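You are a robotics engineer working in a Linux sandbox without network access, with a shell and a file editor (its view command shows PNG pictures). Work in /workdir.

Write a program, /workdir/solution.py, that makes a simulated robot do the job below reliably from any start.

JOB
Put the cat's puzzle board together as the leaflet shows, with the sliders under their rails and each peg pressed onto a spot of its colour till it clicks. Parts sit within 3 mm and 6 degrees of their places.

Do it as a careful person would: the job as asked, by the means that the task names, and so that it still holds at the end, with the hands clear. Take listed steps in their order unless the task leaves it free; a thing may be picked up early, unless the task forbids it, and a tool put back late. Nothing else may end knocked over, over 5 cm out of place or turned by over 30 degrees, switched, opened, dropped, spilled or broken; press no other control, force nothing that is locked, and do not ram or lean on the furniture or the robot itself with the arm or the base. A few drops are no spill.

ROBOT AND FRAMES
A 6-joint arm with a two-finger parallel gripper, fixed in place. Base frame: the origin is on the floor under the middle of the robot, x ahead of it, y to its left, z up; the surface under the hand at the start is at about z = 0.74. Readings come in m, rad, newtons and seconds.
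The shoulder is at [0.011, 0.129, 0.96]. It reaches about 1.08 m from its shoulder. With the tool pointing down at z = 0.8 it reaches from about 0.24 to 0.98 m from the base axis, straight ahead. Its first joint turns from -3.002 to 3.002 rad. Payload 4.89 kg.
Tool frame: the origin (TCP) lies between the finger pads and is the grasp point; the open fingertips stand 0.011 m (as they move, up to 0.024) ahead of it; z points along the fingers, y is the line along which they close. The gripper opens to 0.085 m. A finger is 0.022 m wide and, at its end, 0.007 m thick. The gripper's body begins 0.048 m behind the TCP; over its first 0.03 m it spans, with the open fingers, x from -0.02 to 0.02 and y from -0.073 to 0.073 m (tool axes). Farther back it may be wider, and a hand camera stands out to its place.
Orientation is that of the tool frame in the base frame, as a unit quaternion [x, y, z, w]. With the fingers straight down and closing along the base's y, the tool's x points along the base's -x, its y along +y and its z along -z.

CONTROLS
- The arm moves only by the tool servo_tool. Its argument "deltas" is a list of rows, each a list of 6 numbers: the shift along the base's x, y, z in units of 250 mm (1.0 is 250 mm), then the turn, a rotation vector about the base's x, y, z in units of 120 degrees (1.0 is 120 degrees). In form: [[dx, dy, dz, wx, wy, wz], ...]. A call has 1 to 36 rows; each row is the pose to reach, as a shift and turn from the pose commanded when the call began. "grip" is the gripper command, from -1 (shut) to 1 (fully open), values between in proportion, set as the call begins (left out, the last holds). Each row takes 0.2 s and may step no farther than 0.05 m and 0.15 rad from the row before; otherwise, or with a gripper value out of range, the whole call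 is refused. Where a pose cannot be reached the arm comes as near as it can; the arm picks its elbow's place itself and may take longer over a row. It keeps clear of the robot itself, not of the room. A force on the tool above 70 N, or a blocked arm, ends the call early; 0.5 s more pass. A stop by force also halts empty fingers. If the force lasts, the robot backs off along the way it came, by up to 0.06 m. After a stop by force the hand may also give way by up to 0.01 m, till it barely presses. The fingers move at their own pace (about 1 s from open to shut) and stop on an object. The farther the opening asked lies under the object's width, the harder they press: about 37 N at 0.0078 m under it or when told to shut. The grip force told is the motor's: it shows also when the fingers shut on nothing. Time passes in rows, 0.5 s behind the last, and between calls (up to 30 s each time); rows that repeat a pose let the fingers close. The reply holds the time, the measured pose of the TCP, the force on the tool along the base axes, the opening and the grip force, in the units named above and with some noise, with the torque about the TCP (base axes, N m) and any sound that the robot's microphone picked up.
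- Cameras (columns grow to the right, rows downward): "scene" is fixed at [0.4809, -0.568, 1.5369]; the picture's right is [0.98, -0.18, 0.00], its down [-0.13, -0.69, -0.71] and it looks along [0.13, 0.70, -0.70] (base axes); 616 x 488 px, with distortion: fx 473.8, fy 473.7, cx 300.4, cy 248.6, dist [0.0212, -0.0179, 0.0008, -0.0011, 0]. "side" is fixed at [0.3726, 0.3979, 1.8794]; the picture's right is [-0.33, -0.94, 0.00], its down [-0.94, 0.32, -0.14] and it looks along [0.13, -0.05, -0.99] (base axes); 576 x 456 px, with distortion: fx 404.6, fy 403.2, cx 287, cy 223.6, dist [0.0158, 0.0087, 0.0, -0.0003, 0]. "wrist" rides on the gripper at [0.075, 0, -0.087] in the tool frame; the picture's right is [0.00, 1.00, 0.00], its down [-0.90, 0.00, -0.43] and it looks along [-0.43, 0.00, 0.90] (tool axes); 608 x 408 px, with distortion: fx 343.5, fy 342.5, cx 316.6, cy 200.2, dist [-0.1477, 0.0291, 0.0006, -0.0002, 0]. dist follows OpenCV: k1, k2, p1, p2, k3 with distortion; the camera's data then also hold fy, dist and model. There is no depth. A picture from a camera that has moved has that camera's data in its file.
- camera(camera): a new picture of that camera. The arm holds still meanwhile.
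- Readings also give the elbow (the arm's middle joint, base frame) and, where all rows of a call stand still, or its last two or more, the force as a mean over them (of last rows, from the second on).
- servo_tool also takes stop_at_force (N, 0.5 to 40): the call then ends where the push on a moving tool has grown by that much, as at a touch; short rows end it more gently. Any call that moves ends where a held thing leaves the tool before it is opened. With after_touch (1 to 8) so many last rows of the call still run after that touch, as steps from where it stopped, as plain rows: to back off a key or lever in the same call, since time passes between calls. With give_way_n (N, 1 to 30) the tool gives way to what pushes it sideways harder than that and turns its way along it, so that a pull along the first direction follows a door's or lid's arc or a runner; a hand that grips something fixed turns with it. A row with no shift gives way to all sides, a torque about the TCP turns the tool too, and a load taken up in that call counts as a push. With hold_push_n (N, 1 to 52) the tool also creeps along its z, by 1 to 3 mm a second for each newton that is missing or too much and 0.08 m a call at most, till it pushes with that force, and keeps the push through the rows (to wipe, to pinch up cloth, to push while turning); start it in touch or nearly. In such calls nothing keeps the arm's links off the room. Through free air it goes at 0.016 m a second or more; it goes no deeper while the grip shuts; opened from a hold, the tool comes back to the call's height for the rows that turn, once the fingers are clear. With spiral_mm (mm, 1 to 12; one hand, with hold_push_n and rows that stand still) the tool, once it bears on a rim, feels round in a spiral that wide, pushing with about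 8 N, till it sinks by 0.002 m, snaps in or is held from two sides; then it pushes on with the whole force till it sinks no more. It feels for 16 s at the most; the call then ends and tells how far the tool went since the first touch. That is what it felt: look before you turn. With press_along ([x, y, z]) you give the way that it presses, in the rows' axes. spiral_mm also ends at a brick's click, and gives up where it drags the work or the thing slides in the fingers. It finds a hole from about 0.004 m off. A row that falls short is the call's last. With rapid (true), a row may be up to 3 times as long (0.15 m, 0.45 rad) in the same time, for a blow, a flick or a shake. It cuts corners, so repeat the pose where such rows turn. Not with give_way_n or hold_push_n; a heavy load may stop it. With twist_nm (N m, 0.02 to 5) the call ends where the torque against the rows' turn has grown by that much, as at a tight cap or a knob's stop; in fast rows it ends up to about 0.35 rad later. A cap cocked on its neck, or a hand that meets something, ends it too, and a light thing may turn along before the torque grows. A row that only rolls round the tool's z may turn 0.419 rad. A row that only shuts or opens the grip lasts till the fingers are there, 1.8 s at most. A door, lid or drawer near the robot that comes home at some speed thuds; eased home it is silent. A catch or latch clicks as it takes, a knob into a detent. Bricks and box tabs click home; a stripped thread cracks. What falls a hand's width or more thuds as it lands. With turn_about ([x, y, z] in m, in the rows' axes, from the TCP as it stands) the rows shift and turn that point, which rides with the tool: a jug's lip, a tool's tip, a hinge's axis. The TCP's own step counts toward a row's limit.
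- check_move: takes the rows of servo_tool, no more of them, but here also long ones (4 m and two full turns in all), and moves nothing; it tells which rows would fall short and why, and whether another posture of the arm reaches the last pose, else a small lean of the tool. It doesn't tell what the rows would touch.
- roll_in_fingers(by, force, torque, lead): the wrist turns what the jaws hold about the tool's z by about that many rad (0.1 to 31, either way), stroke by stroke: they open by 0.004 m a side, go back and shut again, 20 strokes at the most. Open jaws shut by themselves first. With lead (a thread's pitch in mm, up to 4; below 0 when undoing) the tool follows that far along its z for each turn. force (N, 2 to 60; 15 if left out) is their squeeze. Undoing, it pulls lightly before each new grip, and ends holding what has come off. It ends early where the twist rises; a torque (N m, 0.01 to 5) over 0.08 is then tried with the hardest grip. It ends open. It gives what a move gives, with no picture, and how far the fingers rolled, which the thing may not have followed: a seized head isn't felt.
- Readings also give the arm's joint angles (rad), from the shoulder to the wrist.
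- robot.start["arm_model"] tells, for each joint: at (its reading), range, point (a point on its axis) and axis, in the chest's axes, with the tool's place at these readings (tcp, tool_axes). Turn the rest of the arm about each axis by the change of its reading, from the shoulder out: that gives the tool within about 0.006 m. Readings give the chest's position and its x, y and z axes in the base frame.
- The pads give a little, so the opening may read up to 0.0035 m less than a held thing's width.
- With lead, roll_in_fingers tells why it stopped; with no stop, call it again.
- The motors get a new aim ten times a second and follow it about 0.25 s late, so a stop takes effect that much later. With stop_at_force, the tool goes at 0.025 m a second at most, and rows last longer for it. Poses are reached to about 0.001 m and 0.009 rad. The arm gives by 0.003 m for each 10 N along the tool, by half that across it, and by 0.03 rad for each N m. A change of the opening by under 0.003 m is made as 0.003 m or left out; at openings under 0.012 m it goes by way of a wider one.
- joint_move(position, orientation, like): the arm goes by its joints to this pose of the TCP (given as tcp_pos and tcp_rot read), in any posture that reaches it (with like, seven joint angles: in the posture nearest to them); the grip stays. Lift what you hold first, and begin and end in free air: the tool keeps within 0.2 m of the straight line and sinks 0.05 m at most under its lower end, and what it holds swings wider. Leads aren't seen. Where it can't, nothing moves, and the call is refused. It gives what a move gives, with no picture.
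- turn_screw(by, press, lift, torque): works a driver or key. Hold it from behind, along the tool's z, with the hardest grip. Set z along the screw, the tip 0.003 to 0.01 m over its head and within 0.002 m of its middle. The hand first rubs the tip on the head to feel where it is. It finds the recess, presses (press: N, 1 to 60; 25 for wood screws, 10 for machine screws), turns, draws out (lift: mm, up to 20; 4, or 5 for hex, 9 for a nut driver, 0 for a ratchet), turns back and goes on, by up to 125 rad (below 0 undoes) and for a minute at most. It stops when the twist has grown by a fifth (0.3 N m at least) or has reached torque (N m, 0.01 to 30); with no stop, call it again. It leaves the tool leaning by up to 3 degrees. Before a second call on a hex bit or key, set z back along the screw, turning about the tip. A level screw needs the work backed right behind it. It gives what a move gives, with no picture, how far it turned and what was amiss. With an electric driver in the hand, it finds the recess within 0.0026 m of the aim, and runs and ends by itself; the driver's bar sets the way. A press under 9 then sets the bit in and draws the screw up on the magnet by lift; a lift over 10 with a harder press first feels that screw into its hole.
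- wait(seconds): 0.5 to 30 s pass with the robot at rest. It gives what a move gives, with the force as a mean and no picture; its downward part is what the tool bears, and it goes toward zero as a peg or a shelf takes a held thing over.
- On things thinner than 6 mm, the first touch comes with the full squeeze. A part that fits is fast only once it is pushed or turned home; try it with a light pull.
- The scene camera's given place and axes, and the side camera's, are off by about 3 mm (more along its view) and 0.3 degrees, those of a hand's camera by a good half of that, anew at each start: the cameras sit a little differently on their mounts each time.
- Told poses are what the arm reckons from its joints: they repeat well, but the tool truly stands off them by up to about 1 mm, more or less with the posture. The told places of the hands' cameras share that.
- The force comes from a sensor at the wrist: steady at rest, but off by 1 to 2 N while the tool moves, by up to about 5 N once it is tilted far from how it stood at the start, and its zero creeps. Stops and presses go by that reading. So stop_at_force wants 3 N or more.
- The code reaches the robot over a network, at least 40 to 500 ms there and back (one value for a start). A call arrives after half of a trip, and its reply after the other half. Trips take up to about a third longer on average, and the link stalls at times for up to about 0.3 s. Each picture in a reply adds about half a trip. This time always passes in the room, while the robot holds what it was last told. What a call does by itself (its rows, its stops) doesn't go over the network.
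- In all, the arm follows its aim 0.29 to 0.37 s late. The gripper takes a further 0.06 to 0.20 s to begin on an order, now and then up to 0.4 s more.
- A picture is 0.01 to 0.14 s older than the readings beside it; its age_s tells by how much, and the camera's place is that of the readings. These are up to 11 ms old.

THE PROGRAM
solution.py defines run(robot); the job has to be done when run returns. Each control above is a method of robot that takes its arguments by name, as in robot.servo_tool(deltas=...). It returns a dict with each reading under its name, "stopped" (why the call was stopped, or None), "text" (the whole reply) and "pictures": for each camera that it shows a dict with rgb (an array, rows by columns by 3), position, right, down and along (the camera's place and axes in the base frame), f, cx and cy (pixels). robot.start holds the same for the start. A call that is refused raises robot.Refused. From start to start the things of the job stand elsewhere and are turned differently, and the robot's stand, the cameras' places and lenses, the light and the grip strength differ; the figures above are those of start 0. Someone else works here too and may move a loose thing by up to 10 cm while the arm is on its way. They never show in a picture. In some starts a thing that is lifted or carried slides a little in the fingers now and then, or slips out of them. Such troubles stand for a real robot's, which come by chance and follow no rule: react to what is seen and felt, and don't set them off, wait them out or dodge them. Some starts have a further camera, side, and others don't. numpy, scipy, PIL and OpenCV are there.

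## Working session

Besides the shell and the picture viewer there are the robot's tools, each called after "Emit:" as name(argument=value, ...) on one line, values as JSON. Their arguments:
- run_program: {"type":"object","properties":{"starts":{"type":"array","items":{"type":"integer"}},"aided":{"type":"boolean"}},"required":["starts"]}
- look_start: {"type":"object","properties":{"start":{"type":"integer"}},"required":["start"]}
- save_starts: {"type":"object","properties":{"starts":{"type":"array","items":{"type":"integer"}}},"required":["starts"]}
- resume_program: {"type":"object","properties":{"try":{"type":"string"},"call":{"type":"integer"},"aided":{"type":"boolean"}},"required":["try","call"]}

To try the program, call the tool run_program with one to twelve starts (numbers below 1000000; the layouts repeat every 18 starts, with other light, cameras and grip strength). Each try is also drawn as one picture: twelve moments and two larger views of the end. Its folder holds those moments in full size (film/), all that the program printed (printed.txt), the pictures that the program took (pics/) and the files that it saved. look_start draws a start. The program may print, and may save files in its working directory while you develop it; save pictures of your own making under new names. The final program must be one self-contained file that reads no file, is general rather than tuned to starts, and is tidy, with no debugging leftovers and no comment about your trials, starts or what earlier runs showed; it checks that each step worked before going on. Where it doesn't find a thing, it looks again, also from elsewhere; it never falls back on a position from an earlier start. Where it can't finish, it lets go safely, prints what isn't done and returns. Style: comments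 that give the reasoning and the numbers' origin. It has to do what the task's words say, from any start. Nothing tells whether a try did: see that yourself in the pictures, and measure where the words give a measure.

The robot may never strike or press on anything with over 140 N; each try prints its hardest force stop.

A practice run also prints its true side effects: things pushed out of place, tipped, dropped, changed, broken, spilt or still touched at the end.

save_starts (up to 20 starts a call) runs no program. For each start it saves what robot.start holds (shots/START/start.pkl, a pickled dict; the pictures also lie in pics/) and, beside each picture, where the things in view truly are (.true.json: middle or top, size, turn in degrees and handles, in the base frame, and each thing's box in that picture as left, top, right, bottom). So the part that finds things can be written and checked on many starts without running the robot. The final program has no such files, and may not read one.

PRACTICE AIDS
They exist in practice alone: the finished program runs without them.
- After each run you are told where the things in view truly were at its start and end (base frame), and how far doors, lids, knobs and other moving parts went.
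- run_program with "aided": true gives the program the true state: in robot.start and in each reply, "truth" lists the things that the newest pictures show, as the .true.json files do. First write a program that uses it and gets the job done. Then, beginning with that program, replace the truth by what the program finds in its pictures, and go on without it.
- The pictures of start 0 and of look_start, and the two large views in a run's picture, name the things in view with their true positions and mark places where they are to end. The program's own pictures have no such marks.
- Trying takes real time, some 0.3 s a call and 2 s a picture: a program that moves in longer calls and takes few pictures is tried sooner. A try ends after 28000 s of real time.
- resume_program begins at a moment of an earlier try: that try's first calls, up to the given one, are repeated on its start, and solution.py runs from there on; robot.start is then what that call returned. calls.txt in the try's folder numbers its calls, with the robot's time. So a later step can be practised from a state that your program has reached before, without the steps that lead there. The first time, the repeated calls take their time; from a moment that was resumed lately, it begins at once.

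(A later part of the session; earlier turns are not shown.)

```bash
cd /workdir/dev; cat src/d_world.py
```

```text
# ---------------------------------------------------------------- what is where
# Maps cover all that the arm reaches ahead of it; their rows run along x, their columns along y.

MAP_CORNER, MAP_SPAN, CELL = np.array([0.2, -1.1]), np.array([1.2, 2.2]), 4 * MM
FLOOR = np.stack(np.meshgrid(*[c + (np.arange(round(s / CELL)) + 0.5) * CELL for c, s in zip(MAP_CORNER, MAP_SPAN)],
                             [TABLE], indexing="ij"), -1)[:, :, 0]
FROM_BASE, REACH = np.linalg.norm(FLOOR[..., :2], axis=2), 1.13  # the shoulder's 1.08 m, counted from the base
SPACE = FLOOR[::2, ::2, None] + np.outer(np.arange(12, 120, 8), EZ) * MM  # up to a drum on top of the uprights
TUMBLES = Rotation.random(250, random_state=0).as_matrix()  # any turn is within some 25 degrees of one of these


def shares(labels, *colours):
    """Among the views that see a spot, the share that show one of these colours there."""
    return (np.isin(labels, colours).sum(0) / np.maximum((labels != UNSEEN).sum(0), 1)).astype(np.float32)


def bare_table(labels):
    """Where any view shows the table's green, less specks."""
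    return cv2.morphologyEx((labels == BENCH).any(0).astype(np.uint8), cv2.MORPH_OPEN, disc(2))


def largest_blob(mask):
    """The largest patch in a map, not counting what is thinner than three cells."""
    _, blobs = cv2.connectedComponents(cv2.morphologyEx(mask.astype(np.uint8), cv2.MORPH_OPEN, disc(1)))
    return blobs == 1 + np.bincount(blobs.ravel(), minlength=2)[1:].argmax()


def best_match(pattern, degrees):
    """Slides and turns a pattern over maps. pattern(x, y), in mm, lists (map, region, weight); the
    score is the weighted sum of each map's mean over its region. Returns the best score and pose."""
    steps = np.arange(-63, 64) * CELL / MM
    u, v = np.meshgrid(steps, steps, indexing="ij")
    best = (-np.inf, None)
    for angle in np.asarray(degrees) * DEG:
        c, s = np.cos(angle), np.sin(angle)
        score = sum(cv2.filter2D(values, -1, region * np.float32(weight / region.sum()), borderType=cv2.BORDER_CONSTANT)
                    for values, region, weight in pattern(c * u + s * v, c * v - s * u))
        if score.max() > best[0]:
            best = score.max(), pose(FLOOR.reshape(-1, 3)[score.argmax()], turn(EZ * angle))
    return best


def find_board(views):
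    """Rough pose of the board, or None: pale wood with dark rails along one side, on the green table."""
    labels = np.array([view.colours_at(FLOOR + EZ * BOARD_TOP * MM) for view in views])
    wood, brown, bench = shares(labels, WOOD), shares(labels, BROWN), shares(labels, BENCH)

    def pattern(x, y):
        top, around = (abs(x) < 160) & (abs(y) < 100), (abs(x) < 180) & (abs(y) < 120)
        track = (x > -156) & (x < MOUTH_X) & (abs(y - TRACK_Y) < 30)
        return [(wood - bench, top & ~track, 1), (brown, track & (abs(y - TRACK_Y) > 15), 0.5),
                (bench - wood, around & ~top, 1)]

    score, T = best_match(pattern, range(0, 360, 3))
    return T if score > 1.1 else None  # 2.5 would be a perfect match; a bare edge of a wooden top stays under 1


def fit_new_part(kinds, spots, pictures, solids, aloft=None):
    """The part of one of these kinds that best explains a patch of its colour, or None.

    spots: where it may lie flat; aloft: where else its middle may be, at any tilt.
    pictures: for each view its labels, less whatever is explained already.
    """
    own, views = kinds[0].own, list(pictures)
    worth = own - 2.0 * np.isin(np.arange(len(own)), (BENCH, WOOD))  # other colours may be things in front

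    def areas(kind, T):
        pieces = [apply(T, piece) for piece in kind.pieces]
        return sum(np.bincount(labels[view.paint(pieces)], minlength=len(own)) * view.pixel_size(T[:3, 3]) ** 2
                   for view, labels in pictures.items())

    def best_guesses(stances, spots, count):
        guesses, spots = [], spots[::1 + len(spots) // 200]
        for kind, poses in stances:
            points = apply(np.array(poses), kind.probes)[:, None] + spots[:, None]
            score = sum(worth[view.read(labels, view.project(points))].sum(-1) for view, labels in pictures.items())
            guesses += [(kind, shifted(poses[k], spots[score[k].argmax()])) for k in np.argsort(-score.max(1))[:count]]
        return sorted(guesses, key=lambda guess: -areas(*guess) @ worth)[:6]

    def best_fit(guesses, spread):
        fits = [(kind, *fit_part(kind, T, views, solids, spread)) for kind, T in guesses]
        return max(fits, key=lambda fit: fit[2] * max(areas(*fit[:2]) @ worth, 0))

    guesses = best_guesses([(kind, [kind.lying(a, np.zeros(3)) for a in kind.headings(axes, 30)])
                            for kind in kinds for axes in kind.rests], spots, 6)
    fit = best_fit(guesses, FLAT)
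    if len(views) > 1 and fit[2] < 0.75:
        # It may lean on something; views from several sides tell.
        if aloft is not None:
            guesses += best_guesses([(kind, [pose(-a @ kind.middle, a) for a in TUMBLES]) for kind in kinds], aloft, 30)
        leaning = best_fit([(kind, fit_part(kind, T, views, solids, FREE)[0]) for kind, T in guesses], FREE)
        fit = leaning if leaning[2] > fit[2] + 0.12 else fit
    kind, T, agreement = fit
    area = areas(kind, T)
    whole = any(np.mean(view.colours_at(apply(T, kind.probes)) != UNSEEN) > 0.9 for view in views)
    note("new", kind.name, T, agreement, area[own].sum() / max(area[1:].sum(), 1e-9), whole)
    return Part(kind, T) if whole and agreement > 0.6 and area[own].sum() > 0.6 * area[1:].sum() else None


class Part:
    def __init__(self, kind, T, place=None):
        self.kind, self.pose = kind, T
        self.place = place  # its place on the board, once it is there

    @property
    def pieces(self):
        return [apply(self.pose, piece) for piece in self.kind.pieces]

    @property
    def middle(self):
        return apply(self.pose, self.kind.middle)


class World:
    """The table, the board, the leaflet and the parts, as last seen."""

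    def __init__(self):
        self.board = self.leaflet = None
        self.parts = []
        self.held = None  # the one of them that is in the jaws
        self.failed = []  # poses of the tool at which a move went wrong
        self.table = np.zeros(FLOOR.shape[:2], bool)
        self.tall = np.zeros(FLOOR.shape[:2], bool)  # where things stand that don't belong to the job

    def pieces(self):
        return [piece for part in self.parts for piece in part.pieces]

    def solids(self, without=None):
        parts = [(part.pose, part.kind.planes) for part in self.parts if part is not without]
        return [(self.board, BOARD_PLANES)] + parts

    def missing(self):
        return [kind for kind in KINDS
                if sum(part.kind is kind for part in self.parts) < sum(place.kind is kind for place in PLACES)]

    def open_places(self):
        return [place for place in PLACES if not any(part.place is place for part in self.parts)]

    def on_board(self, points):
        return distance_to(BOARD_PLANES[:1], apply(inverse(self.board), points) * (1, 1, 0) + EZ * MM) < 0

    def in_track(self, part):
        """Whether this is a slider that has got under the rails, so that it must not be lifted."""
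        x, y, z = apply(inverse(self.board), part.pose[:3, 3]) / MM
        return part.kind in SLIDERS and -160 < x < MOUTH_X + 26 and abs(y - TRACK_Y) < 6 and abs(z - BOARD_TOP) < 4

    def find_leaflet(self, views):
        """Finds the leaflet's white foot, with bare table before and beside it. It is loose, too."""
        labels = np.array([view.colours_at(FLOOR) for view in views])
        bench, paper = bare_table(labels).astype(np.float32), shares(labels, *PAPER) * ~self.on_board(FLOOR)

        def pattern(x, y):
            band, card = (x > 0) & (x < 60), abs(y) < 210
            return [(paper - bench, band & card, 1), (bench, (x < 0) & (x > -30) & card, 1),
                    (bench, band & (y > 210) & (y < 240), 0.5), (bench, band & (y < -210) & (y > -240), 0.5)]

        score, T = best_match(pattern, range(-60, 61))
        if score > 2.3:  # 3 would be perfect; the table's edge before a wall gives 2
            self.leaflet = fit_leaflet(T, views, self.solids())

    def map_table(self, views):
        """Finds the table's outline, the leaflet and other tall things, from views all over the table."""
        self.find_leaflet(views)
        labels = np.array([view.colours_at(FLOOR) for view in views])
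        bare = bare_table(labels)
        cells = np.argwhere(largest_blob(shares(labels, BENCH) > 0.6))[:, ::-1].astype(np.int32)
        self.table = cv2.fillConvexPoly(np.zeros_like(bare), cv2.convexHull(cells), 1) > 0
        frame = cv2.fillConvexPoly(np.zeros_like(bare), np.int32(cv2.boxPoints(cv2.minAreaRect(cells))), 1) > 0
        covered = frame & (bare == 0)
        for T, planes in (self.board, BOARD_PLANES), (self.leaflet, LEAFLET_PLANES):
            if T is not None:
                covered &= distance_to(planes, apply(inverse(T), FLOOR + EZ * MM)) > 10 * MM
        # No part covers a patch 7 cm across.
        self.tall = cv2.morphologyEx(covered.astype(np.uint8), cv2.MORPH_OPEN, disc(8)) > 0
        # The wall and other people's tables begin behind and beside this one.
        beyond = cv2.dilate(frame.astype(np.uint8), disc(25)) == 0
        self.tall |= beyond & (FLOOR[..., 0] > FLOOR[self.table][:, 0].min())

    def track_board(self, views):
        """Fits the board to views of it. It is loose: pushes shift it a little, and someone may move it further."""
        T, agreement, count = fit_board(self.board, views, self.pieces())
        note("board", "", T, self.board, agreement, count)
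        if agreement < 0.6 and len(views) > 1:
            for rough in self.board, find_board(views):
                if rough is not None and agreement < 0.6:
                    carried = [apply(rough @ inverse(self.board), piece)
                               for part in self.parts if part.place for piece in part.pieces]
                    T, agreement, _ = fit_board(rough, views, carried, reaches=(14, 8, 5, 3))
        if agreement >= 0.6:
            for part in self.parts:
                if part.place:
                    part.pose = T @ inverse(self.board) @ part.pose
            self.board = T
        elif count >= 40:  # with fewer edge points, too little of it shows to tell
            raise Trouble("the board is no longer where it was")

    def update(self, views):
        """Brings the loose parts up to date with new pictures; someone may have moved them."""
        _, agreement, count = fit_board(self.board, views, self.pieces())
        if agreement < 0.4 and count >= 100:  # a glimpse from afar can only tell of a gross move
            raise Trouble("the board is no longer where it was")
        for part in [part for part in self.parts if not part.place and part is not self.held]:
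            probes, solids = apply(part.pose, part.kind.probes), self.solids(without=part)
            seeing = [view for view in views if np.mean(view.colours_at(probes) != UNSEEN) > 0.7]
            near = [view for view in seeing if view.pixel_size(part.middle) < 0.9 * MM or len(seeing) > 1]
            if near:
                T, agreement = fit_part(part.kind, part.pose, near, solids)
                part.pose = T if agreement > 0.5 else part.pose
                probes = apply(part.pose, part.kind.probes)
            ground = (BENCH, WOOD) if self.on_board(part.middle) else BENCH  # a peg's sheen may look like wood
            bare = [np.isin(view.colours_at(probes), ground) & ~view.hidden(probes, solids) for view in seeing]
            sunk = self.on_board(part.middle) and part.middle[2] < TABLE + BOARD_TOP * MM
            if sunk or (seeing and np.mean(bare) > 0.3):
                note("gone", part.kind.name, part.pose, np.mean(bare or 0))
                self.parts.remove(part)
        self.search(views)

    def presence(self, part, views):
        """The share of a part's crown that shows its colour, or None unless two near views have it in sight."""
        crown, solids, own = apply(part.pose, part.kind.crown), self.solids(without=part), part.kind.own
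        found = []
        for view in views:
            labels = view.colours_at(crown)[~view.hidden(crown, solids)]
            # Deep shade tells nothing; nor does a neighbour's bright colour, which swallows any sliver beside it.
            labels = labels[own[labels] | np.isin(labels, (BENCH, WOOD, BROWN, WHITE, GREY))]
            if len(labels) > 0.4 * len(crown):
                found.append(own[labels].mean())
        note("presence " + part.kind.name, np.round(np.array(found) * 100))
        return np.mean(found) if len(found) > 1 else None

    def stand_off(self, part, views):
        """Where a part that is at its place really is, how well that fits, and whether it is out of its seat
        by more than the 3 mm that the task allows.

        In a hole or track it can't tilt much, so the fit only shifts it, starting both from the seat
        and from where it would be stuck. A drum also rolls; with an end on a horn its middle is 8 mm up.
        """
        kind, seat = part.kind, Part(part.kind, self.board @ part.place.pose)
        way = self.board[:3, :3] @ unit(part.place.way)
        stuck = 6 * MM if kind in SLIDERS else 8 * MM if kind in DRUMS else part.place.way[2]
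        spread = np.array([4 * MM, 4 * MM, 4 * MM * (kind not in SLIDERS), 10 * DEG * (kind in DRUMS), 0, 0])
        starts = [shifted(turned(seat.pose, seat.pose[:3, 0] * roll * DEG, seat.middle), way * out)
                  for roll in ((0, 20, 40) if kind in DRUMS else (0,)) for out in (0, stuck)]
        T, agreement = max((fit_part(kind, T, views, self.solids(without=part), spread, axes=self.board[:3, :3])
                            for T in starts), key=lambda fit: fit[1])
        out = (apply(T, kind.middle) - seat.middle) @ way
        note("judge", kind.name, inverse(self.board) @ T, inverse(self.board) @ seat.pose, agreement, out / MM)
        return T, agreement, (abs(out) if kind in SLIDERS else out) > 3 * MM

    def check_seat(self, part, views, fell=False):
        """Takes a part off its place if near views show that it is gone, lies askew or stands out.

        One that may have fallen there has to prove that it sits; one that was felt going in stays unless
        the views speak against it. A peg's click says more about its seat than a picture.
        """
        kind, views = part.kind, [view for view in views if view.pixel_size(part.middle) < 1.2 * MM]
        presence = self.presence(part, views)
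        if presence is None and not fell:
            return
        if presence is not None and presence > (0.7 if fell else 0.25 if kind in PEGS else 0.55):
            T, agreement, out = (part.pose, 1, False) if kind in PEGS else self.stand_off(part, views)
            if out and agreement > (0.35 if kind in SLIDERS else 0.6):
                part.place, part.pose = None, T
                return
            # Drums, cups and covers are in plain sight; if their outline doesn't fit, they lie askew.
            if not out if agreement > 0.42 else not (fell or kind in (*DRUMS, CUP, COVER)):
                return
        part.place = None
        self.parts.remove(part)

    def review_board(self, views):
        """Checks the board and all that sits in it."""
        self.track_board(views)
        # A part that fell at the last moment may have dropped into its place; a peg still has to be pressed.
        for place in self.open_places():
            part = Part(place.kind, self.board @ place.pose, place)
            vacant = all(np.linalg.norm(other.middle - part.middle) > 12 * MM for other in self.parts)
            if vacant and place.kind in self.missing():
                self.parts.append(part)
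                self.check_seat(part, views, fell=True)
                if part.kind in PEGS:
                    part.place = None
        if not self.missing():  # a part that is unaccounted for may be lying on top of others
            for part in [part for part in self.parts if part.place]:
                self.check_seat(part, views)

    def search(self, views):
        """Adds the parts that the pictures show and that aren't known yet."""
        leaflet = [] if self.leaflet is None else [apply(self.leaflet, LEAFLET[0])]
        inland = cv2.erode(self.table.astype(np.uint8), disc(3)) > 0  # the shade along its edge looks like a pin
        area = inland & ~self.tall & (FROM_BASE < REACH + 0.05)
        self.search_table(area, views, leaflet + [apply(self.board, piece) for piece in BOARD[:4]])
        if len(views) > 1:
            # A part that has rolled against the leaflet shows in front of the card's lowest few cm.
            upper = [piece + self.leaflet[:3, 0] * 25 * MM for piece in leaflet]
            for kind in self.missing():
                self.search_space(kind, area[::2, ::2], views, upper)

    def search_table(self, area, views, scenery):
        """Colour by colour, fits parts to the patches of the table on which most views agree."""
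        pictures = {view: np.where(view.paint(self.pieces() + scenery, grow=2) | view.fingers, UNSEEN, view.labels)
                    for view in views}
        pixels = {view: view.project(FLOOR[area] + EZ * 5 * MM) for view in views}
        for colours in dict.fromkeys(tuple(kind.colours) for kind in KINDS[::-1]):  # a cup's grey inside is no pin
            kinds, untried = [kind for kind in KINDS if tuple(kind.colours) == colours], area.astype(np.uint8)
            while True:
                labels = np.array([view.read(pictures[view], pixels[view]) for view in views])
                votes = untried.copy()
                votes[area] &= shares(labels, *colours) > 0.55
                blob = largest_blob(votes)
                if not blob.any():
                    break
                untried[blob] = 0
                seeing = {view: pictures[view] for view, row in zip(views, labels)
                          if np.isin(row[blob[area]], colours).any()}
                part = fit_new_part(kinds, FLOOR[blob], seeing, self.solids())
                if part:
                    self.parts.append(part)
                    untried[blob] = 1  # the rest of the patch may be a second part
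                    for view in views:
                        pictures[view][view.paint(part.pieces, grow=2)] = UNSEEN

    def search_space(self, kind, area, views, scenery):
        """Looks above the table for a missing part: it may have fallen on the board or lodged between other parts."""
        dull = kind in (PIN, UPRIGHT, CUP, COVER)  # rails, holes and shadows look like these
        alike = [piece for part in self.parts if dull or part.kind is kind for piece in part.pieces]
        alike += scenery + [apply(self.board, piece) for piece in (MARKS if dull else SPOTS)]
        pictures = {view: np.where(view.paint(alike, grow=2) | view.fingers |
                                   view.paint(self.pieces(), grow=2) & ~kind.own[view.labels], UNSEEN, view.labels)
                    for view in views}
        labels = np.array([view.read(pictures[view], view.project(SPACE[area])) for view in views])
        votes = np.zeros(SPACE.shape[:3], bool)
        votes[area] = (shares(labels, *kind.colours) > 0.7) & (kind.own[labels].sum(0) > 1)
        blobs = label(votes)[0]
        sizes = np.bincount(blobs.ravel())[1:]
        for k in np.argsort(-sizes)[:3]:
            if sizes[k] < 6:  # the smallest part fills 18 cells
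                return
            aloft = SPACE[blobs == k + 1]
            spots = np.unique(np.c_[aloft[:, :2], TABLE + self.on_board(aloft) * BOARD_TOP * MM], axis=0)
            seeing = {view: pictures[view] for view in views if kind.own[view.colours_at(aloft)].any()}
            part = fit_new_part([kind], spots, seeing, self.solids(), aloft)
            if part:
                self.parts.append(part)
                return


class Relief:
    """The height of whatever stands on each square mm, spread sideways by three margins.

    What is above this relief can also come straight down from higher up.
    """
    TIGHT, ROOMY, WIDE = range(3)  # margins of 2, 8 and 48 mm: for fingers, for the hand, for the arm's links

    def __init__(self, world, without=()):
        def heights(points, cell):
            grid = np.zeros(np.rint(MAP_SPAN / cell).astype(int), np.int16)
            np.maximum.at(grid, self.cells(points, grid), np.rint((points[:, 2] - TABLE) / MM).astype(np.int16))
            return grid

        big = cv2.dilate(world.tall * np.int16(270), disc(1))  # as high as the leaflet, the tallest thing about
        if world.leaflet is not None:
            # Coarse cells bring the card forward by up to their width, which would box in a part at its foot.
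            card = heights(apply(world.leaflet, LEAFLET_SKIN + EX * CELL), CELL)
            big = np.maximum(big, cv2.morphologyEx(card, cv2.MORPH_CLOSE, disc(2)))
        skins = [apply(part.pose, part.kind.skin) for part in world.parts if part not in (*without, world.held)]
        skins.append(np.zeros((0, 3)) if world.board is None else apply(world.board, BOARD_SKIN))
        fine = heights(np.vstack(skins), MM)
        fine = np.maximum(fine, cv2.resize(big, fine.shape[::-1], interpolation=cv2.INTER_NEAREST))
        tight = cv2.dilate(fine, disc(2))
        self.maps = [tight, cv2.dilate(tight, disc(6)), cv2.dilate(tight[2::4, 2::4].copy(), disc(12))]

    @staticmethod
    def cells(points, grid):
        return tuple(np.clip((points[..., k] - MAP_CORNER[k]) * (n / MAP_SPAN[k]), 0, n - 1).astype(np.int32)
                     for k, n in enumerate(grid.shape))

    def headroom(self, points, margin):
        """How far the lowest of these points is above the relief."""
        grid = self.maps[margin]
        return (points[..., 2] - grid[self.cells(points, grid)] * MM).min(-1) - TABLE
```

```bash
cd /workdir/dev; cat src/e_arm.py src/f_plan.py
```

```text
# ---------------------------------------------------------------- the arm

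class Linkage:
    """The arm's kinematics, from its model in robot.start. Joints 2 to 4 are parallel, so there is
    a closed form; the posture is the one that the arm starts in, with the elbow up."""

    def __init__(self, start):
        model, real = start["arm_model"], [0, 1, 3, 4, 5, 6]  # the third of the seven readings never moves
        chest = np.array(start["chest position"], float)
        self.at, self.limits = np.array(model["at"])[real], np.array(model["range"])[real]
        self.points, self.axes = np.array(model["point"])[real] + chest, unit(np.array(model["axis"])[real])
        self.home = pose(model["tcp"] + chest, Rotation.from_matrix(np.array(model["tool_axes"]).T).as_matrix())
        links = np.diff(self.points, axis=0)
        self.upper, self.fore = np.linalg.norm(np.cross(links[1:3], self.axes[1]), axis=1)
        self.aside, self.wrist = links[:4].sum(0) @ self.axes[1], -links[4] @ self.axes[4]
        self.hand = (self.home[:3, 3] - self.points[4]) @ self.axes[5]
        self.zero = 0
        self.zero = self.at - self.solve(self.home)[0]

    def solve(self, T):
        """For tool poses: the joint angles, the reach to spare (below 0: too far), and points along
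        the middle of the forearm and the wrist."""
        def dot(a, b):
            return np.sum(a * b, -1)

        x, y, z = (T[..., :3, k] for k in range(3))
        last = T[..., :3, 3] - z * self.hand - self.points[0]
        away = np.maximum(np.hypot(last[..., 0], last[..., 1]), self.aside)
        q1 = np.arctan2(last[..., 1], last[..., 0]) - np.arcsin(self.aside / away)
        out = np.stack([np.cos(q1), np.sin(q1), 0 * q1], -1)
        side = np.cross(EZ, out)
        fifth = unit(np.cross(side, z))
        first = last + fifth * self.wrist
        r, h = dot(first, out), first[..., 2]
        cosine = (r * r + h * h - self.upper ** 2 - self.fore ** 2) / (2 * self.upper * self.fore)
        q3 = np.arccos(np.clip(cosine, -1, 1))
        q2 = np.arctan2(r, h) - np.arctan2(self.fore * np.sin(q3), self.upper + self.fore * np.cos(q3))
        q4 = q2 + q3 + np.arctan2(-fifth[..., 2], -dot(fifth, out))
        angles = np.stack([q1, q2, q3, q4, np.arccos(dot(z, side)), np.arctan2(-dot(y, fifth), dot(x, fifth))], -1)
        elbow = self.upper * (out * np.sin(q2)[..., None] + EZ * np.cos(q2)[..., None])
        bend = first - side * self.aside
        # Each of the wrist's housings stands out some 4 cm behind its joint.
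        tubes = [(elbow, bend, 14), (bend - side * 0.04, first, 7), (first + fifth * 0.04, last, 6)]
        links = np.concatenate([np.linspace(a, b, n, axis=-2) for a, b, n in tubes], -2)
        return angles + self.zero, self.upper + self.fore - np.hypot(r, h), links + self.points[0]

    def tool(self, angles):
        T = self.home
        for axis, point, change in list(zip(self.axes, self.points, angles - self.at))[::-1]:
            T = turned(T, axis * change, point)
        return T


LINK_RADIUS = 48 * MM  # the wrist's housings, with a few mm to spare
GIVE = 0.4 * MM  # under a push the robot's aim lies deeper than the tool, by about this much a newton


class Arm:
    """Moves the tool to poses in the base frame and keeps the latest readings.

    pose is where the tool is. aim is the pose that the robot was last told, from which rows count;
    friction in the joints leaves the two up to a millimetre apart. load is the upward force on the
    tool, counted from the last reading in free air, since the sensor's zero creeps.
    """

    def __init__(self, robot):
        self.robot, self.linkage = robot, Linkage(robot.start)
        self.clicked, self.tare = False, 0
        self.take(robot.start, self.linkage.home, True)

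    def take(self, reading, asked, stopped):
        self.opening, self.load = reading["opening"], reading["ft_force"][2] - self.tare
        self.clicked |= any(sound in str(reading.get("heard")) for sound in ("snap", "click"))
        read = pose(reading["tcp_pos"], Rotation.from_quat(reading["tcp_rot"]).as_matrix())
        # The reading of the tool's turn is noisy, so the turn asked for stands unless they clearly differ.
        self.pose = pose(read[:3, 3], asked[:3, :3]) if np.linalg.norm(turn_between(asked, read)) < 0.02 else read
        arrived = not stopped and np.linalg.norm(read[:3, 3] - asked[:3, 3]) < 2 * MM
        self.aim = blend(asked, self.pose, 0.3) if arrived else self.pose

    def follow(self, poses, step=0.045, pause=0, opening=None, **options):
        """Goes through the poses in rows of `step` and 0.14 rad at most, just under the robot's limits.
        Returns why it stopped early, or None."""
        rows = [self.aim]
        for T in poses:
            start = rows[-1]
            length, angle = np.linalg.norm(T[:3, 3] - start[:3, 3]), np.linalg.norm(turn_between(start, T))
            count = int(max(length / step, angle / 0.14))
            rows += [blend(start, T, (k + 1) / (count + 1)) for k in range(count + 1)]
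        rows += rows[-1:] * pause
        if opening is not None:
            options["grip"] = float(np.clip(2 * opening / OPEN - 1, -1, 1))
        while len(rows) > 1:
            # A row's turn is a rotation vector from the call's first pose, which holds up to half a turn.
            start, batch = rows[0], rows[1:23]
            deltas = [np.r_[(T[:3, 3] - start[:3, 3]) / 0.25, turn_between(start, T) / (120 * DEG)].tolist()
                      for T in batch]
            try:
                reading = self.robot.servo_tool(deltas=deltas, **options)
            except self.robot.Refused as why:
                raise Trouble(why) from why
            self.take(reading, batch[-1], reading["stopped"])
            if reading["stopped"]:
                return reading["stopped"]
            rows = rows[len(batch):]
        return None

    def move(self, T, **options):
        """Straight to a pose through free air. After a push the robot's aim lies deeper than the tool
        got, so the first tries may fall short."""
        for _ in range(4):
            stopped = self.follow([T], **options)
            if stopped:
                raise Trouble(stopped)
            if np.linalg.norm(self.pose[:3, 3] - T[:3, 3]) < 3 * MM:
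                return
        raise Trouble("the arm doesn't get to its pose")

    def rise(self, height):
        self.move(self.reachable(shifted(self.aim, EZ * height)), step=0.02)

    def feel(self, *poses, force):
        """Slowly through the poses; tells whether something was touched on the way. The sensor is up to 2 N
        off while the tool moves, so 4 to 7 N is as light a touch as can be trusted."""
        stopped = self.follow(poses, step=5 * MM, stop_at_force=force)
        if stopped and "force" not in stopped:
            raise Trouble(stopped)
        return bool(stopped)

    def push(self, force, **options):
        """Presses straight down for two seconds, or as long as the options take."""
        return self.follow([self.aim], pause=9, hold_push_n=force, press_along=[0, 0, -1], **options)

    def ease(self, rise=0):
        """Takes a push off, and rises that much further."""
        if rise or self.load > 4:
            self.follow([shifted(self.aim, EZ * (rise + GIVE * max(self.load, 0)))])

    def is_caught(self):
        """Whether what the jaws hold is down in a hole: raised off its seat, it can't go sideways.
        The loose board, at about 1 kg, stands the 4 N that tell."""
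        self.ease(2.5 * MM)
        start = self.aim
        caught = self.feel(shifted(start, start[:3, 1] * 5 * MM), force=4)
        self.follow([start])
        return caught

    def is_fast(self):
        """Whether what the jaws hold is fixed to the board; if not, it ends up lifted by 20 mm.

        A part that only rubs in its hole comes free within some 5 mm, while the board's weight (5 N at
        the least, at its end) stays on the tool. No part weighs over 1 N.
        """
        self.ease()
        start = self.aim
        clear = self.reachable(shifted(start, EZ * 20 * MM))
        if self.load > -3.5 and not self.feel(clear, force=4) and self.load > -3.5:
            return False
        self.follow([shifted(self.aim, EZ * 9 * MM)], step=3 * MM, pause=2)
        fast = self.load < -3.5
        self.move(start if fast else clear, step=5 * MM)
        return fast

    def set_jaws(self, opening):
        self.follow([self.aim], opening=opening)

    def reachable(self, T):
        """The pose, drawn in towards the base as far as it has to be."""
        for _ in range(3):
            lack = np.maximum(2 * MM - self.linkage.solve(T)[1], 0)
            T = shifted(T, -unit((T[..., :3, 3] - self.linkage.points[0]) * (1, 1, 0)) * lack[..., None])
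        return T

    def lifted(self, T, relief, cloud, gap):
        """Poses raised till the cloud (in the tool frame) and the links pass `gap` above everything."""
        room = np.minimum(relief.headroom(apply(T, cloud), Relief.ROOMY),
                          relief.headroom(self.linkage.solve(T)[2], Relief.WIDE) - LINK_RADIUS + gap)
        return self.reachable(shifted(T, np.maximum(gap - room, 0)[..., None] * EZ))

    def travel(self, goal, relief, cloud, gap=18 * MM, floor=0, step=0.048, **options):
        """Up, across and down to the goal, with the cloud's lowest point at least `floor` over the table.

        The tool goes straight, which keeps it over the table, and turns as the joints would, which
        keeps them off their limits.
        """
        ends = self.linkage.solve(np.array([self.aim, goal]))[0]
        length, angle = np.linalg.norm(goal[:3, 3] - self.aim[:3, 3]), np.abs(ends[1] - ends[0]).max()
        count = int(max(length / 0.04, angle / 0.13)) + 1  # of rows, each checked at four points
        way = np.array([self.linkage.tool(angles) for angles in np.linspace(*ends, 4 * count + 1)])
        way[:, :3, 3] = np.linspace(self.aim[:3, 3], goal[:3, 3], len(way))
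        way[0], way[-1] = self.aim, goal
        way = self.reachable(way)
        lift = np.maximum(self.lifted(way, relief, cloud, gap)[:, 2, 3] - way[:, 2, 3],
                          TABLE + floor - apply(way, cloud)[..., 2].min(1))
        # The arm lags and cuts corners, so it rises a row early; and it doesn't dip between two obstacles.
        lift = maximum_filter1d(lift, 13)
        lift = np.minimum(np.maximum.accumulate(lift), np.maximum.accumulate(lift[::-1])[::-1])
        way = self.reachable(shifted(way, lift[:, None] * EZ))[::4]
        if lift[0] > 2 * MM:
            self.move(way[0], step=0.03)
        stopped = self.follow(way[1:], step=step, **options)
        if stopped:
            raise Trouble(stopped)
        if np.linalg.norm(self.pose[:3, 3] - goal[:3, 3]) > 2 * MM:
            self.move(goal, step=0.03, pause=options.get("pause", 0))
        self.tare, self.load = self.tare + self.load, 0


# ---------------------------------------------------------------- grips and routes

PLAY = 10 * MM  # the jaws come over a part this much wider than it is
STEEPEST = 51 * DEG  # with the tool leaning further, the hand or the wrist comes down to the table
HOVER = 30 * MM  # the last look before a part goes down is from this high
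BACK = 70 * MM  # from this far back along the tool the camera has the grip's spot in the middle of its picture


@lru_cache(None)
def hand_clouds(opening_mm):
    """Points on the fingers, close together, and on the rest of the hand, further apart."""
    pieces, _ = hand_shape(opening_mm)
    return skin(pieces[:4], 4 * MM), skin(pieces[4:], 12 * MM)


def hand_cloud(*openings):
    return np.vstack([cloud for opening in openings for cloud in hand_clouds(int(round(min(opening, OPEN) / MM)))])


def on_ends(closing):
    """Whether jaws that close along this line, in a peg's frame, do so within 45 degrees of its axis."""
    return abs(closing[2]) > np.cos(45 * DEG)


def bites(kind):
    """For all ways to hold a part: the pose of the fingertips in its frame, and how far they are past its axis."""
    for height, closing in kind.holds:
        askew, spot = abs(closing[2]) > 0.01, EZ * height * MM
        down = -kind.rests[1][2] if askew else -EZ
        pitches = range(-50, 60, 10) if askew else range(0, 190 if kind.spins else 360, 10)
        if on_ends(closing):
            along = (kind.skin - spot) @ closing
            spot = spot + closing * (along.max() + along.min()) / 2
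        for pitch, depth in product(pitches, np.array((5, 8, 11) if on_ends(closing) else (-2, 2, 6, 10)) * MM):
            z = turn(closing * pitch * DEG) @ down
            x, tips = np.cross(closing, z), spot + z * depth
            if on_ends(closing) and pitch:
                # A leaning pad only gets low enough for a peg's dome with one corner, kept 2 mm over the table.
                low = tips @ down + 11 * MM * abs(x @ down) + 2 * MM - (kind.corners @ down).max()
                tips = tips - x * max(low, 0) / (x @ down)
            yield pose(tips, np.c_[x, closing, z]), height * MM, depth


@lru_cache(None)
def grips(kind):
    """The sound ways to hold a part: the tool's poses in the part's frame, the widths and the costs."""
    def under_pads(points, grow):
        return points[(abs(points[:, 0]) < 11 * MM + grow) & (points[:, 2] < grow) & (points[:, 2] > -38 * MM - grow)]

    found = []
    for tips, height, depth in bites(kind):
        closing, points = tips[:3, 1], apply(inverse(tips), kind.skin)
        askew = abs(closing[2]) > 0.01
        # The same feature has to be between the pads if they land 1.5 mm off.
        least, width, most = (2 * np.abs(under_pads(points, grow * MM)[:, 1]).max(initial=0) for grow in (-1.5, 0, 1.5))
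        if most - least > (0.5 * MM if depth < 0 else np.inf if askew else 3 * MM):
            continue
        # A pad's edge on the slope of a peg would shoot it away, so both its ends should be 3 mm inside the pads.
        core = under_pads(points, -3 * MM)[:, 1]
        overhang = on_ends(closing) * (np.ptp(points[:, 1]) - core.max(initial=0) + core.min(initial=0))
        if overhang > 2.5 * MM:
            continue
        width, under = round(width / MM) * MM, under_pads(points, 0)
        points[:, 2] += tip_lead(width)
        if not 0 < width < OPEN - 5 * MM or distance_to(hand(width + 3 * MM)[1][2:], points[::5]).min() < MM:
            continue
        touching = under[np.abs(under[:, 1]) > width / 2 - 1.2 * MM][:, [0, 2]]
        span = np.linalg.norm(np.ptp(touching, axis=0))
        # A long line of contact keeps the part from swinging, and so does a hold near its middle.
        cost = 0.6 * max(0, 1 - span / (20 * MM)) + (0.1 * MM / depth if depth > 0 else 0.6)
        cost += 3 * abs(height - kind.middle[2])
        # Held askew across its body, it may turn in the jaws, the more so the nearer to the fingertips it is.
        cost += askew * (1 + abs(closing[2] * closing[1]) * (1 if on_ends(closing) else 4 - depth / (5 * MM)))
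        cost += overhang / (2 * MM)
        tool = shifted(tips, -tips[:3, 2] * tip_lead(width))
        found += [(tool @ pose(axes=turn(EZ * roll)), width, cost) for roll in (0, np.pi)]
    return tuple(np.array(column) for column in zip(*found))


Move = namedtuple("Move", "cost grip width start end last")  # start and end are the part's poses
REGRIP = 2.0  # the cost of setting a part down on the way, against that of an awkward grip


class Planner:
    """Finds a chain of grips and rests on the table that gets a part to its place.

    The costs only rank the choices: a comfortable grip costs about 0.5, one that leans far or has little
    room 1 to 2, and whatever would collide or is out of reach is infinite.
    """

    def __init__(self, linkage, world, part, choice=None, without=()):
        """choice: the only grips to consider, as from grips(); without: parts to leave out of account."""
        self.linkage, self.world, self.kind, self.part = linkage, world, part.kind, part
        self.relief = Relief(world, without=[part, *without])
        self.grips, self.widths, self.own_costs = choice or grips(part.kind)

    def tool_costs(self, tools, widths, slant):
        """How awkward each tool pose is, with the jaws round a thing that wide; infinite if it can't be done.
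        `slant` is how far (rad) the line between the jaws may be from level."""
        costs = np.full(len(tools), np.inf)
        level = np.flatnonzero((-tools[:, 2, 2] > np.cos(STEEPEST)) & (abs(tools[:, 2, 1]) < slant))
        angles, spare, links = self.linkage.solve(tools[level])
        limits = self.linkage.limits
        fine = (spare > 3 * MM) & np.all((angles > limits[:, 0] + 0.12) & (angles < limits[:, 1] - 0.12), 1)
        fine &= self.relief.headroom(links, Relief.WIDE) > LINK_RADIUS
        costs[level[fine]] = (0.6 * np.arccos(np.minimum(-tools[level, 2, 2], 1)) ** 2 + 4 * abs(tools[level, 2, 1]) +
                              0.04 * abs(angles[:, 5]) + 0.5 * np.maximum(1 - spare / 0.03, 0) ** 2)[fine]
        for T in self.world.failed:  # within 3 cm and 26 degrees, a try might well fail the same way again
            costs += (np.linalg.norm(tools[:, :3, 3] - T[:3, 3], axis=1) < 0.03) & (
                np.sum(tools[:, :3, :3] * T[:3, :3], (1, 2)) > 2.8)
        for width in np.unique(widths):
            shut, wide = (hand_clouds(int(round(min(w, OPEN) / MM))) for w in (width, width + PLAY))
            fingers = np.vstack([shut[0], wide[0]])
            rows = np.flatnonzero(np.isfinite(costs) & (widths == width))
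            room = self.relief.headroom(apply(tools[rows], fingers), Relief.TIGHT)
            # The fingers feel their way down, so at a pinch they may graze the table.
            costs[rows] += np.select([room < 0, room < 1.2 * MM], [np.inf, 1.5])
            for cloud, gap, penalty in (wide[1], 4 * MM, np.inf), (fingers, 1.2 * MM, 0.4):
                rows = rows[np.isfinite(costs[rows])]
                costs[rows[self.relief.headroom(apply(tools[rows], cloud), Relief.ROOMY) < gap]] += penalty
        return costs

    def options(self, T, usable=True, shifts=(np.zeros(3),), slant=0.06):
        """Per grip the least cost of holding the part at pose T, or at one that looks the same, and that pose.
        The cost is the worst over the shifts that the part goes through there."""
        alike = T @ self.kind.alike
        tools = (alike[:, None] @ self.grips)
        usable = np.broadcast_to(usable, tools.shape[:2])
        costs = np.full(usable.shape, np.inf)
        widths = np.broadcast_to(self.widths, usable.shape)[usable]
        costs[usable] = np.max([self.tool_costs(shifted(tools[usable], by), widths, slant) for by in shifts], 0)
        return costs.min(0), alike[costs.argmin(0)]

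    def free_spots(self, towards):
        """Spots with room all round, well within reach and away from the table's edge (a peg that falls
        over rolls in an arc some 15 cm across), best first."""
        free = self.world.table & (self.relief.maps[Relief.TIGHT][2::4, 2::4] == 0)
        room, inland = (distance_transform_edt(mask) * CELL for mask in (free, self.world.table))
        detour = sum(np.linalg.norm(FLOOR - point, axis=2) for point in (self.part.middle, towards))
        score = np.minimum(room, 0.09) - 0.05 * detour - 0.3 * np.maximum(FROM_BASE - 0.78, 0)
        score += 0.2 * np.minimum(inland, 0.18)
        score[(room < self.kind.radius + 15 * MM) | (FROM_BASE > 0.92)] = -np.inf
        for _ in range(4):
            if np.isfinite(score.max()):
                spot = FLOOR.reshape(-1, 3)[score.argmax()]
                yield spot
                score[np.linalg.norm(FLOOR - spot, axis=2) < 0.1] = -np.inf

    def move_to_table(self, here, froms, towards, there=None):
        """The best move to a free spot, or None. `here` and `there` are the grips' costs where the
        part is now and, if it is to go on, at its place."""
        kind = self.kind
        slanted = [turn(EY * 40 * DEG), turn(EX * 40 * DEG)][:kind.squat * (2 - kind.spins)]
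        all_axes = [axes for rest in kind.rests for axes in kind.headings(rest, 45)]
        steady, upright = len(all_axes), len(kind.headings(kind.rests[0], 45))
        all_axes += [axes for rest in slanted for axes in kind.headings(rest, 45)]
        for spot in self.free_spots(towards):
            costs, poses = map(np.array, zip(*[self.options(kind.lying(axes, spot)) for axes in all_axes]))
            onward = 0.3 * (np.arange(len(costs)) >= upright)  # the cost from each rest to the end
            if there is not None:
                holding = there
                for _ in range(4):
                    onward = REGRIP + (costs + self.own_costs + holding).min(1)
                    onward[steady:] = onward[:upright].min() + 1
                    holding = np.minimum(there, (costs + onward[:, None]).min(0))
            total = here + costs + onward[:, None]
            rest, k = np.unravel_index(total.argmin(), total.shape)
            if np.isfinite(total[rest, k]):
                return Move(total[rest, k], self.grips[k], self.widths[k], froms[k], poses[rest, k], False)
        return None

    def clearing_move(self):
        """A move that gets the part out of the way, or None."""
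        here, froms = self.options(self.part.pose, slant=0.5)
        return self.move_to_table(here + self.own_costs, froms, self.part.middle) if np.isfinite(here).any() else None

    def first_move(self, place):
        """The first move of the cheapest route to a place, or None."""
        goal, way = self.world.board @ place.pose, self.world.board[:3, :3] @ place.way
        shifts = (0 * way, way, way + EZ * HOVER)
        if self.world.in_track(self.part):
            shifts = (0 * way, self.part.pose[:3, 3] - goal[:3, 3])
        # Parts go in from straight above; the tool may lean a little to reach the far side.
        there, tos = self.options(goal, -self.grips[:, 2, 2] > np.cos(21 * DEG), shifts)
        there = there + 3 * (1 + self.grips[:, 2, 2]) ** 0.5
        if self.world.in_track(self.part):
            k = np.argmin(there + self.own_costs)
            start = min(self.part.pose @ self.kind.alike, key=lambda T: np.linalg.norm(turn_between(T, tos[k])))
            return Move(there[k], self.grips[k], self.widths[k], start, tos[k], True) if np.isfinite(there[k]) else None
        here, froms = self.options(self.part.pose, slant=0.5)
        here = here + self.own_costs
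        k = np.argmin(here + there)
        # The tilt of a leaning part is known too roughly to put it in; it had better be set down flat first.
        cost = here[k] + there[k] + (0 if self.kind.is_flat(self.part.pose) else 4 * REGRIP)
        moves = [Move(cost, self.grips[k], self.widths[k], froms[k], tos[k], True)]
        if moves[0].cost > REGRIP and np.isfinite(here).any():
            moves.append(self.move_to_table(here, froms, goal[:3, 3], there))
        moves = [move for move in moves if move and np.isfinite(move.cost)]
        return min(moves, key=lambda move: move.cost, default=None)
```

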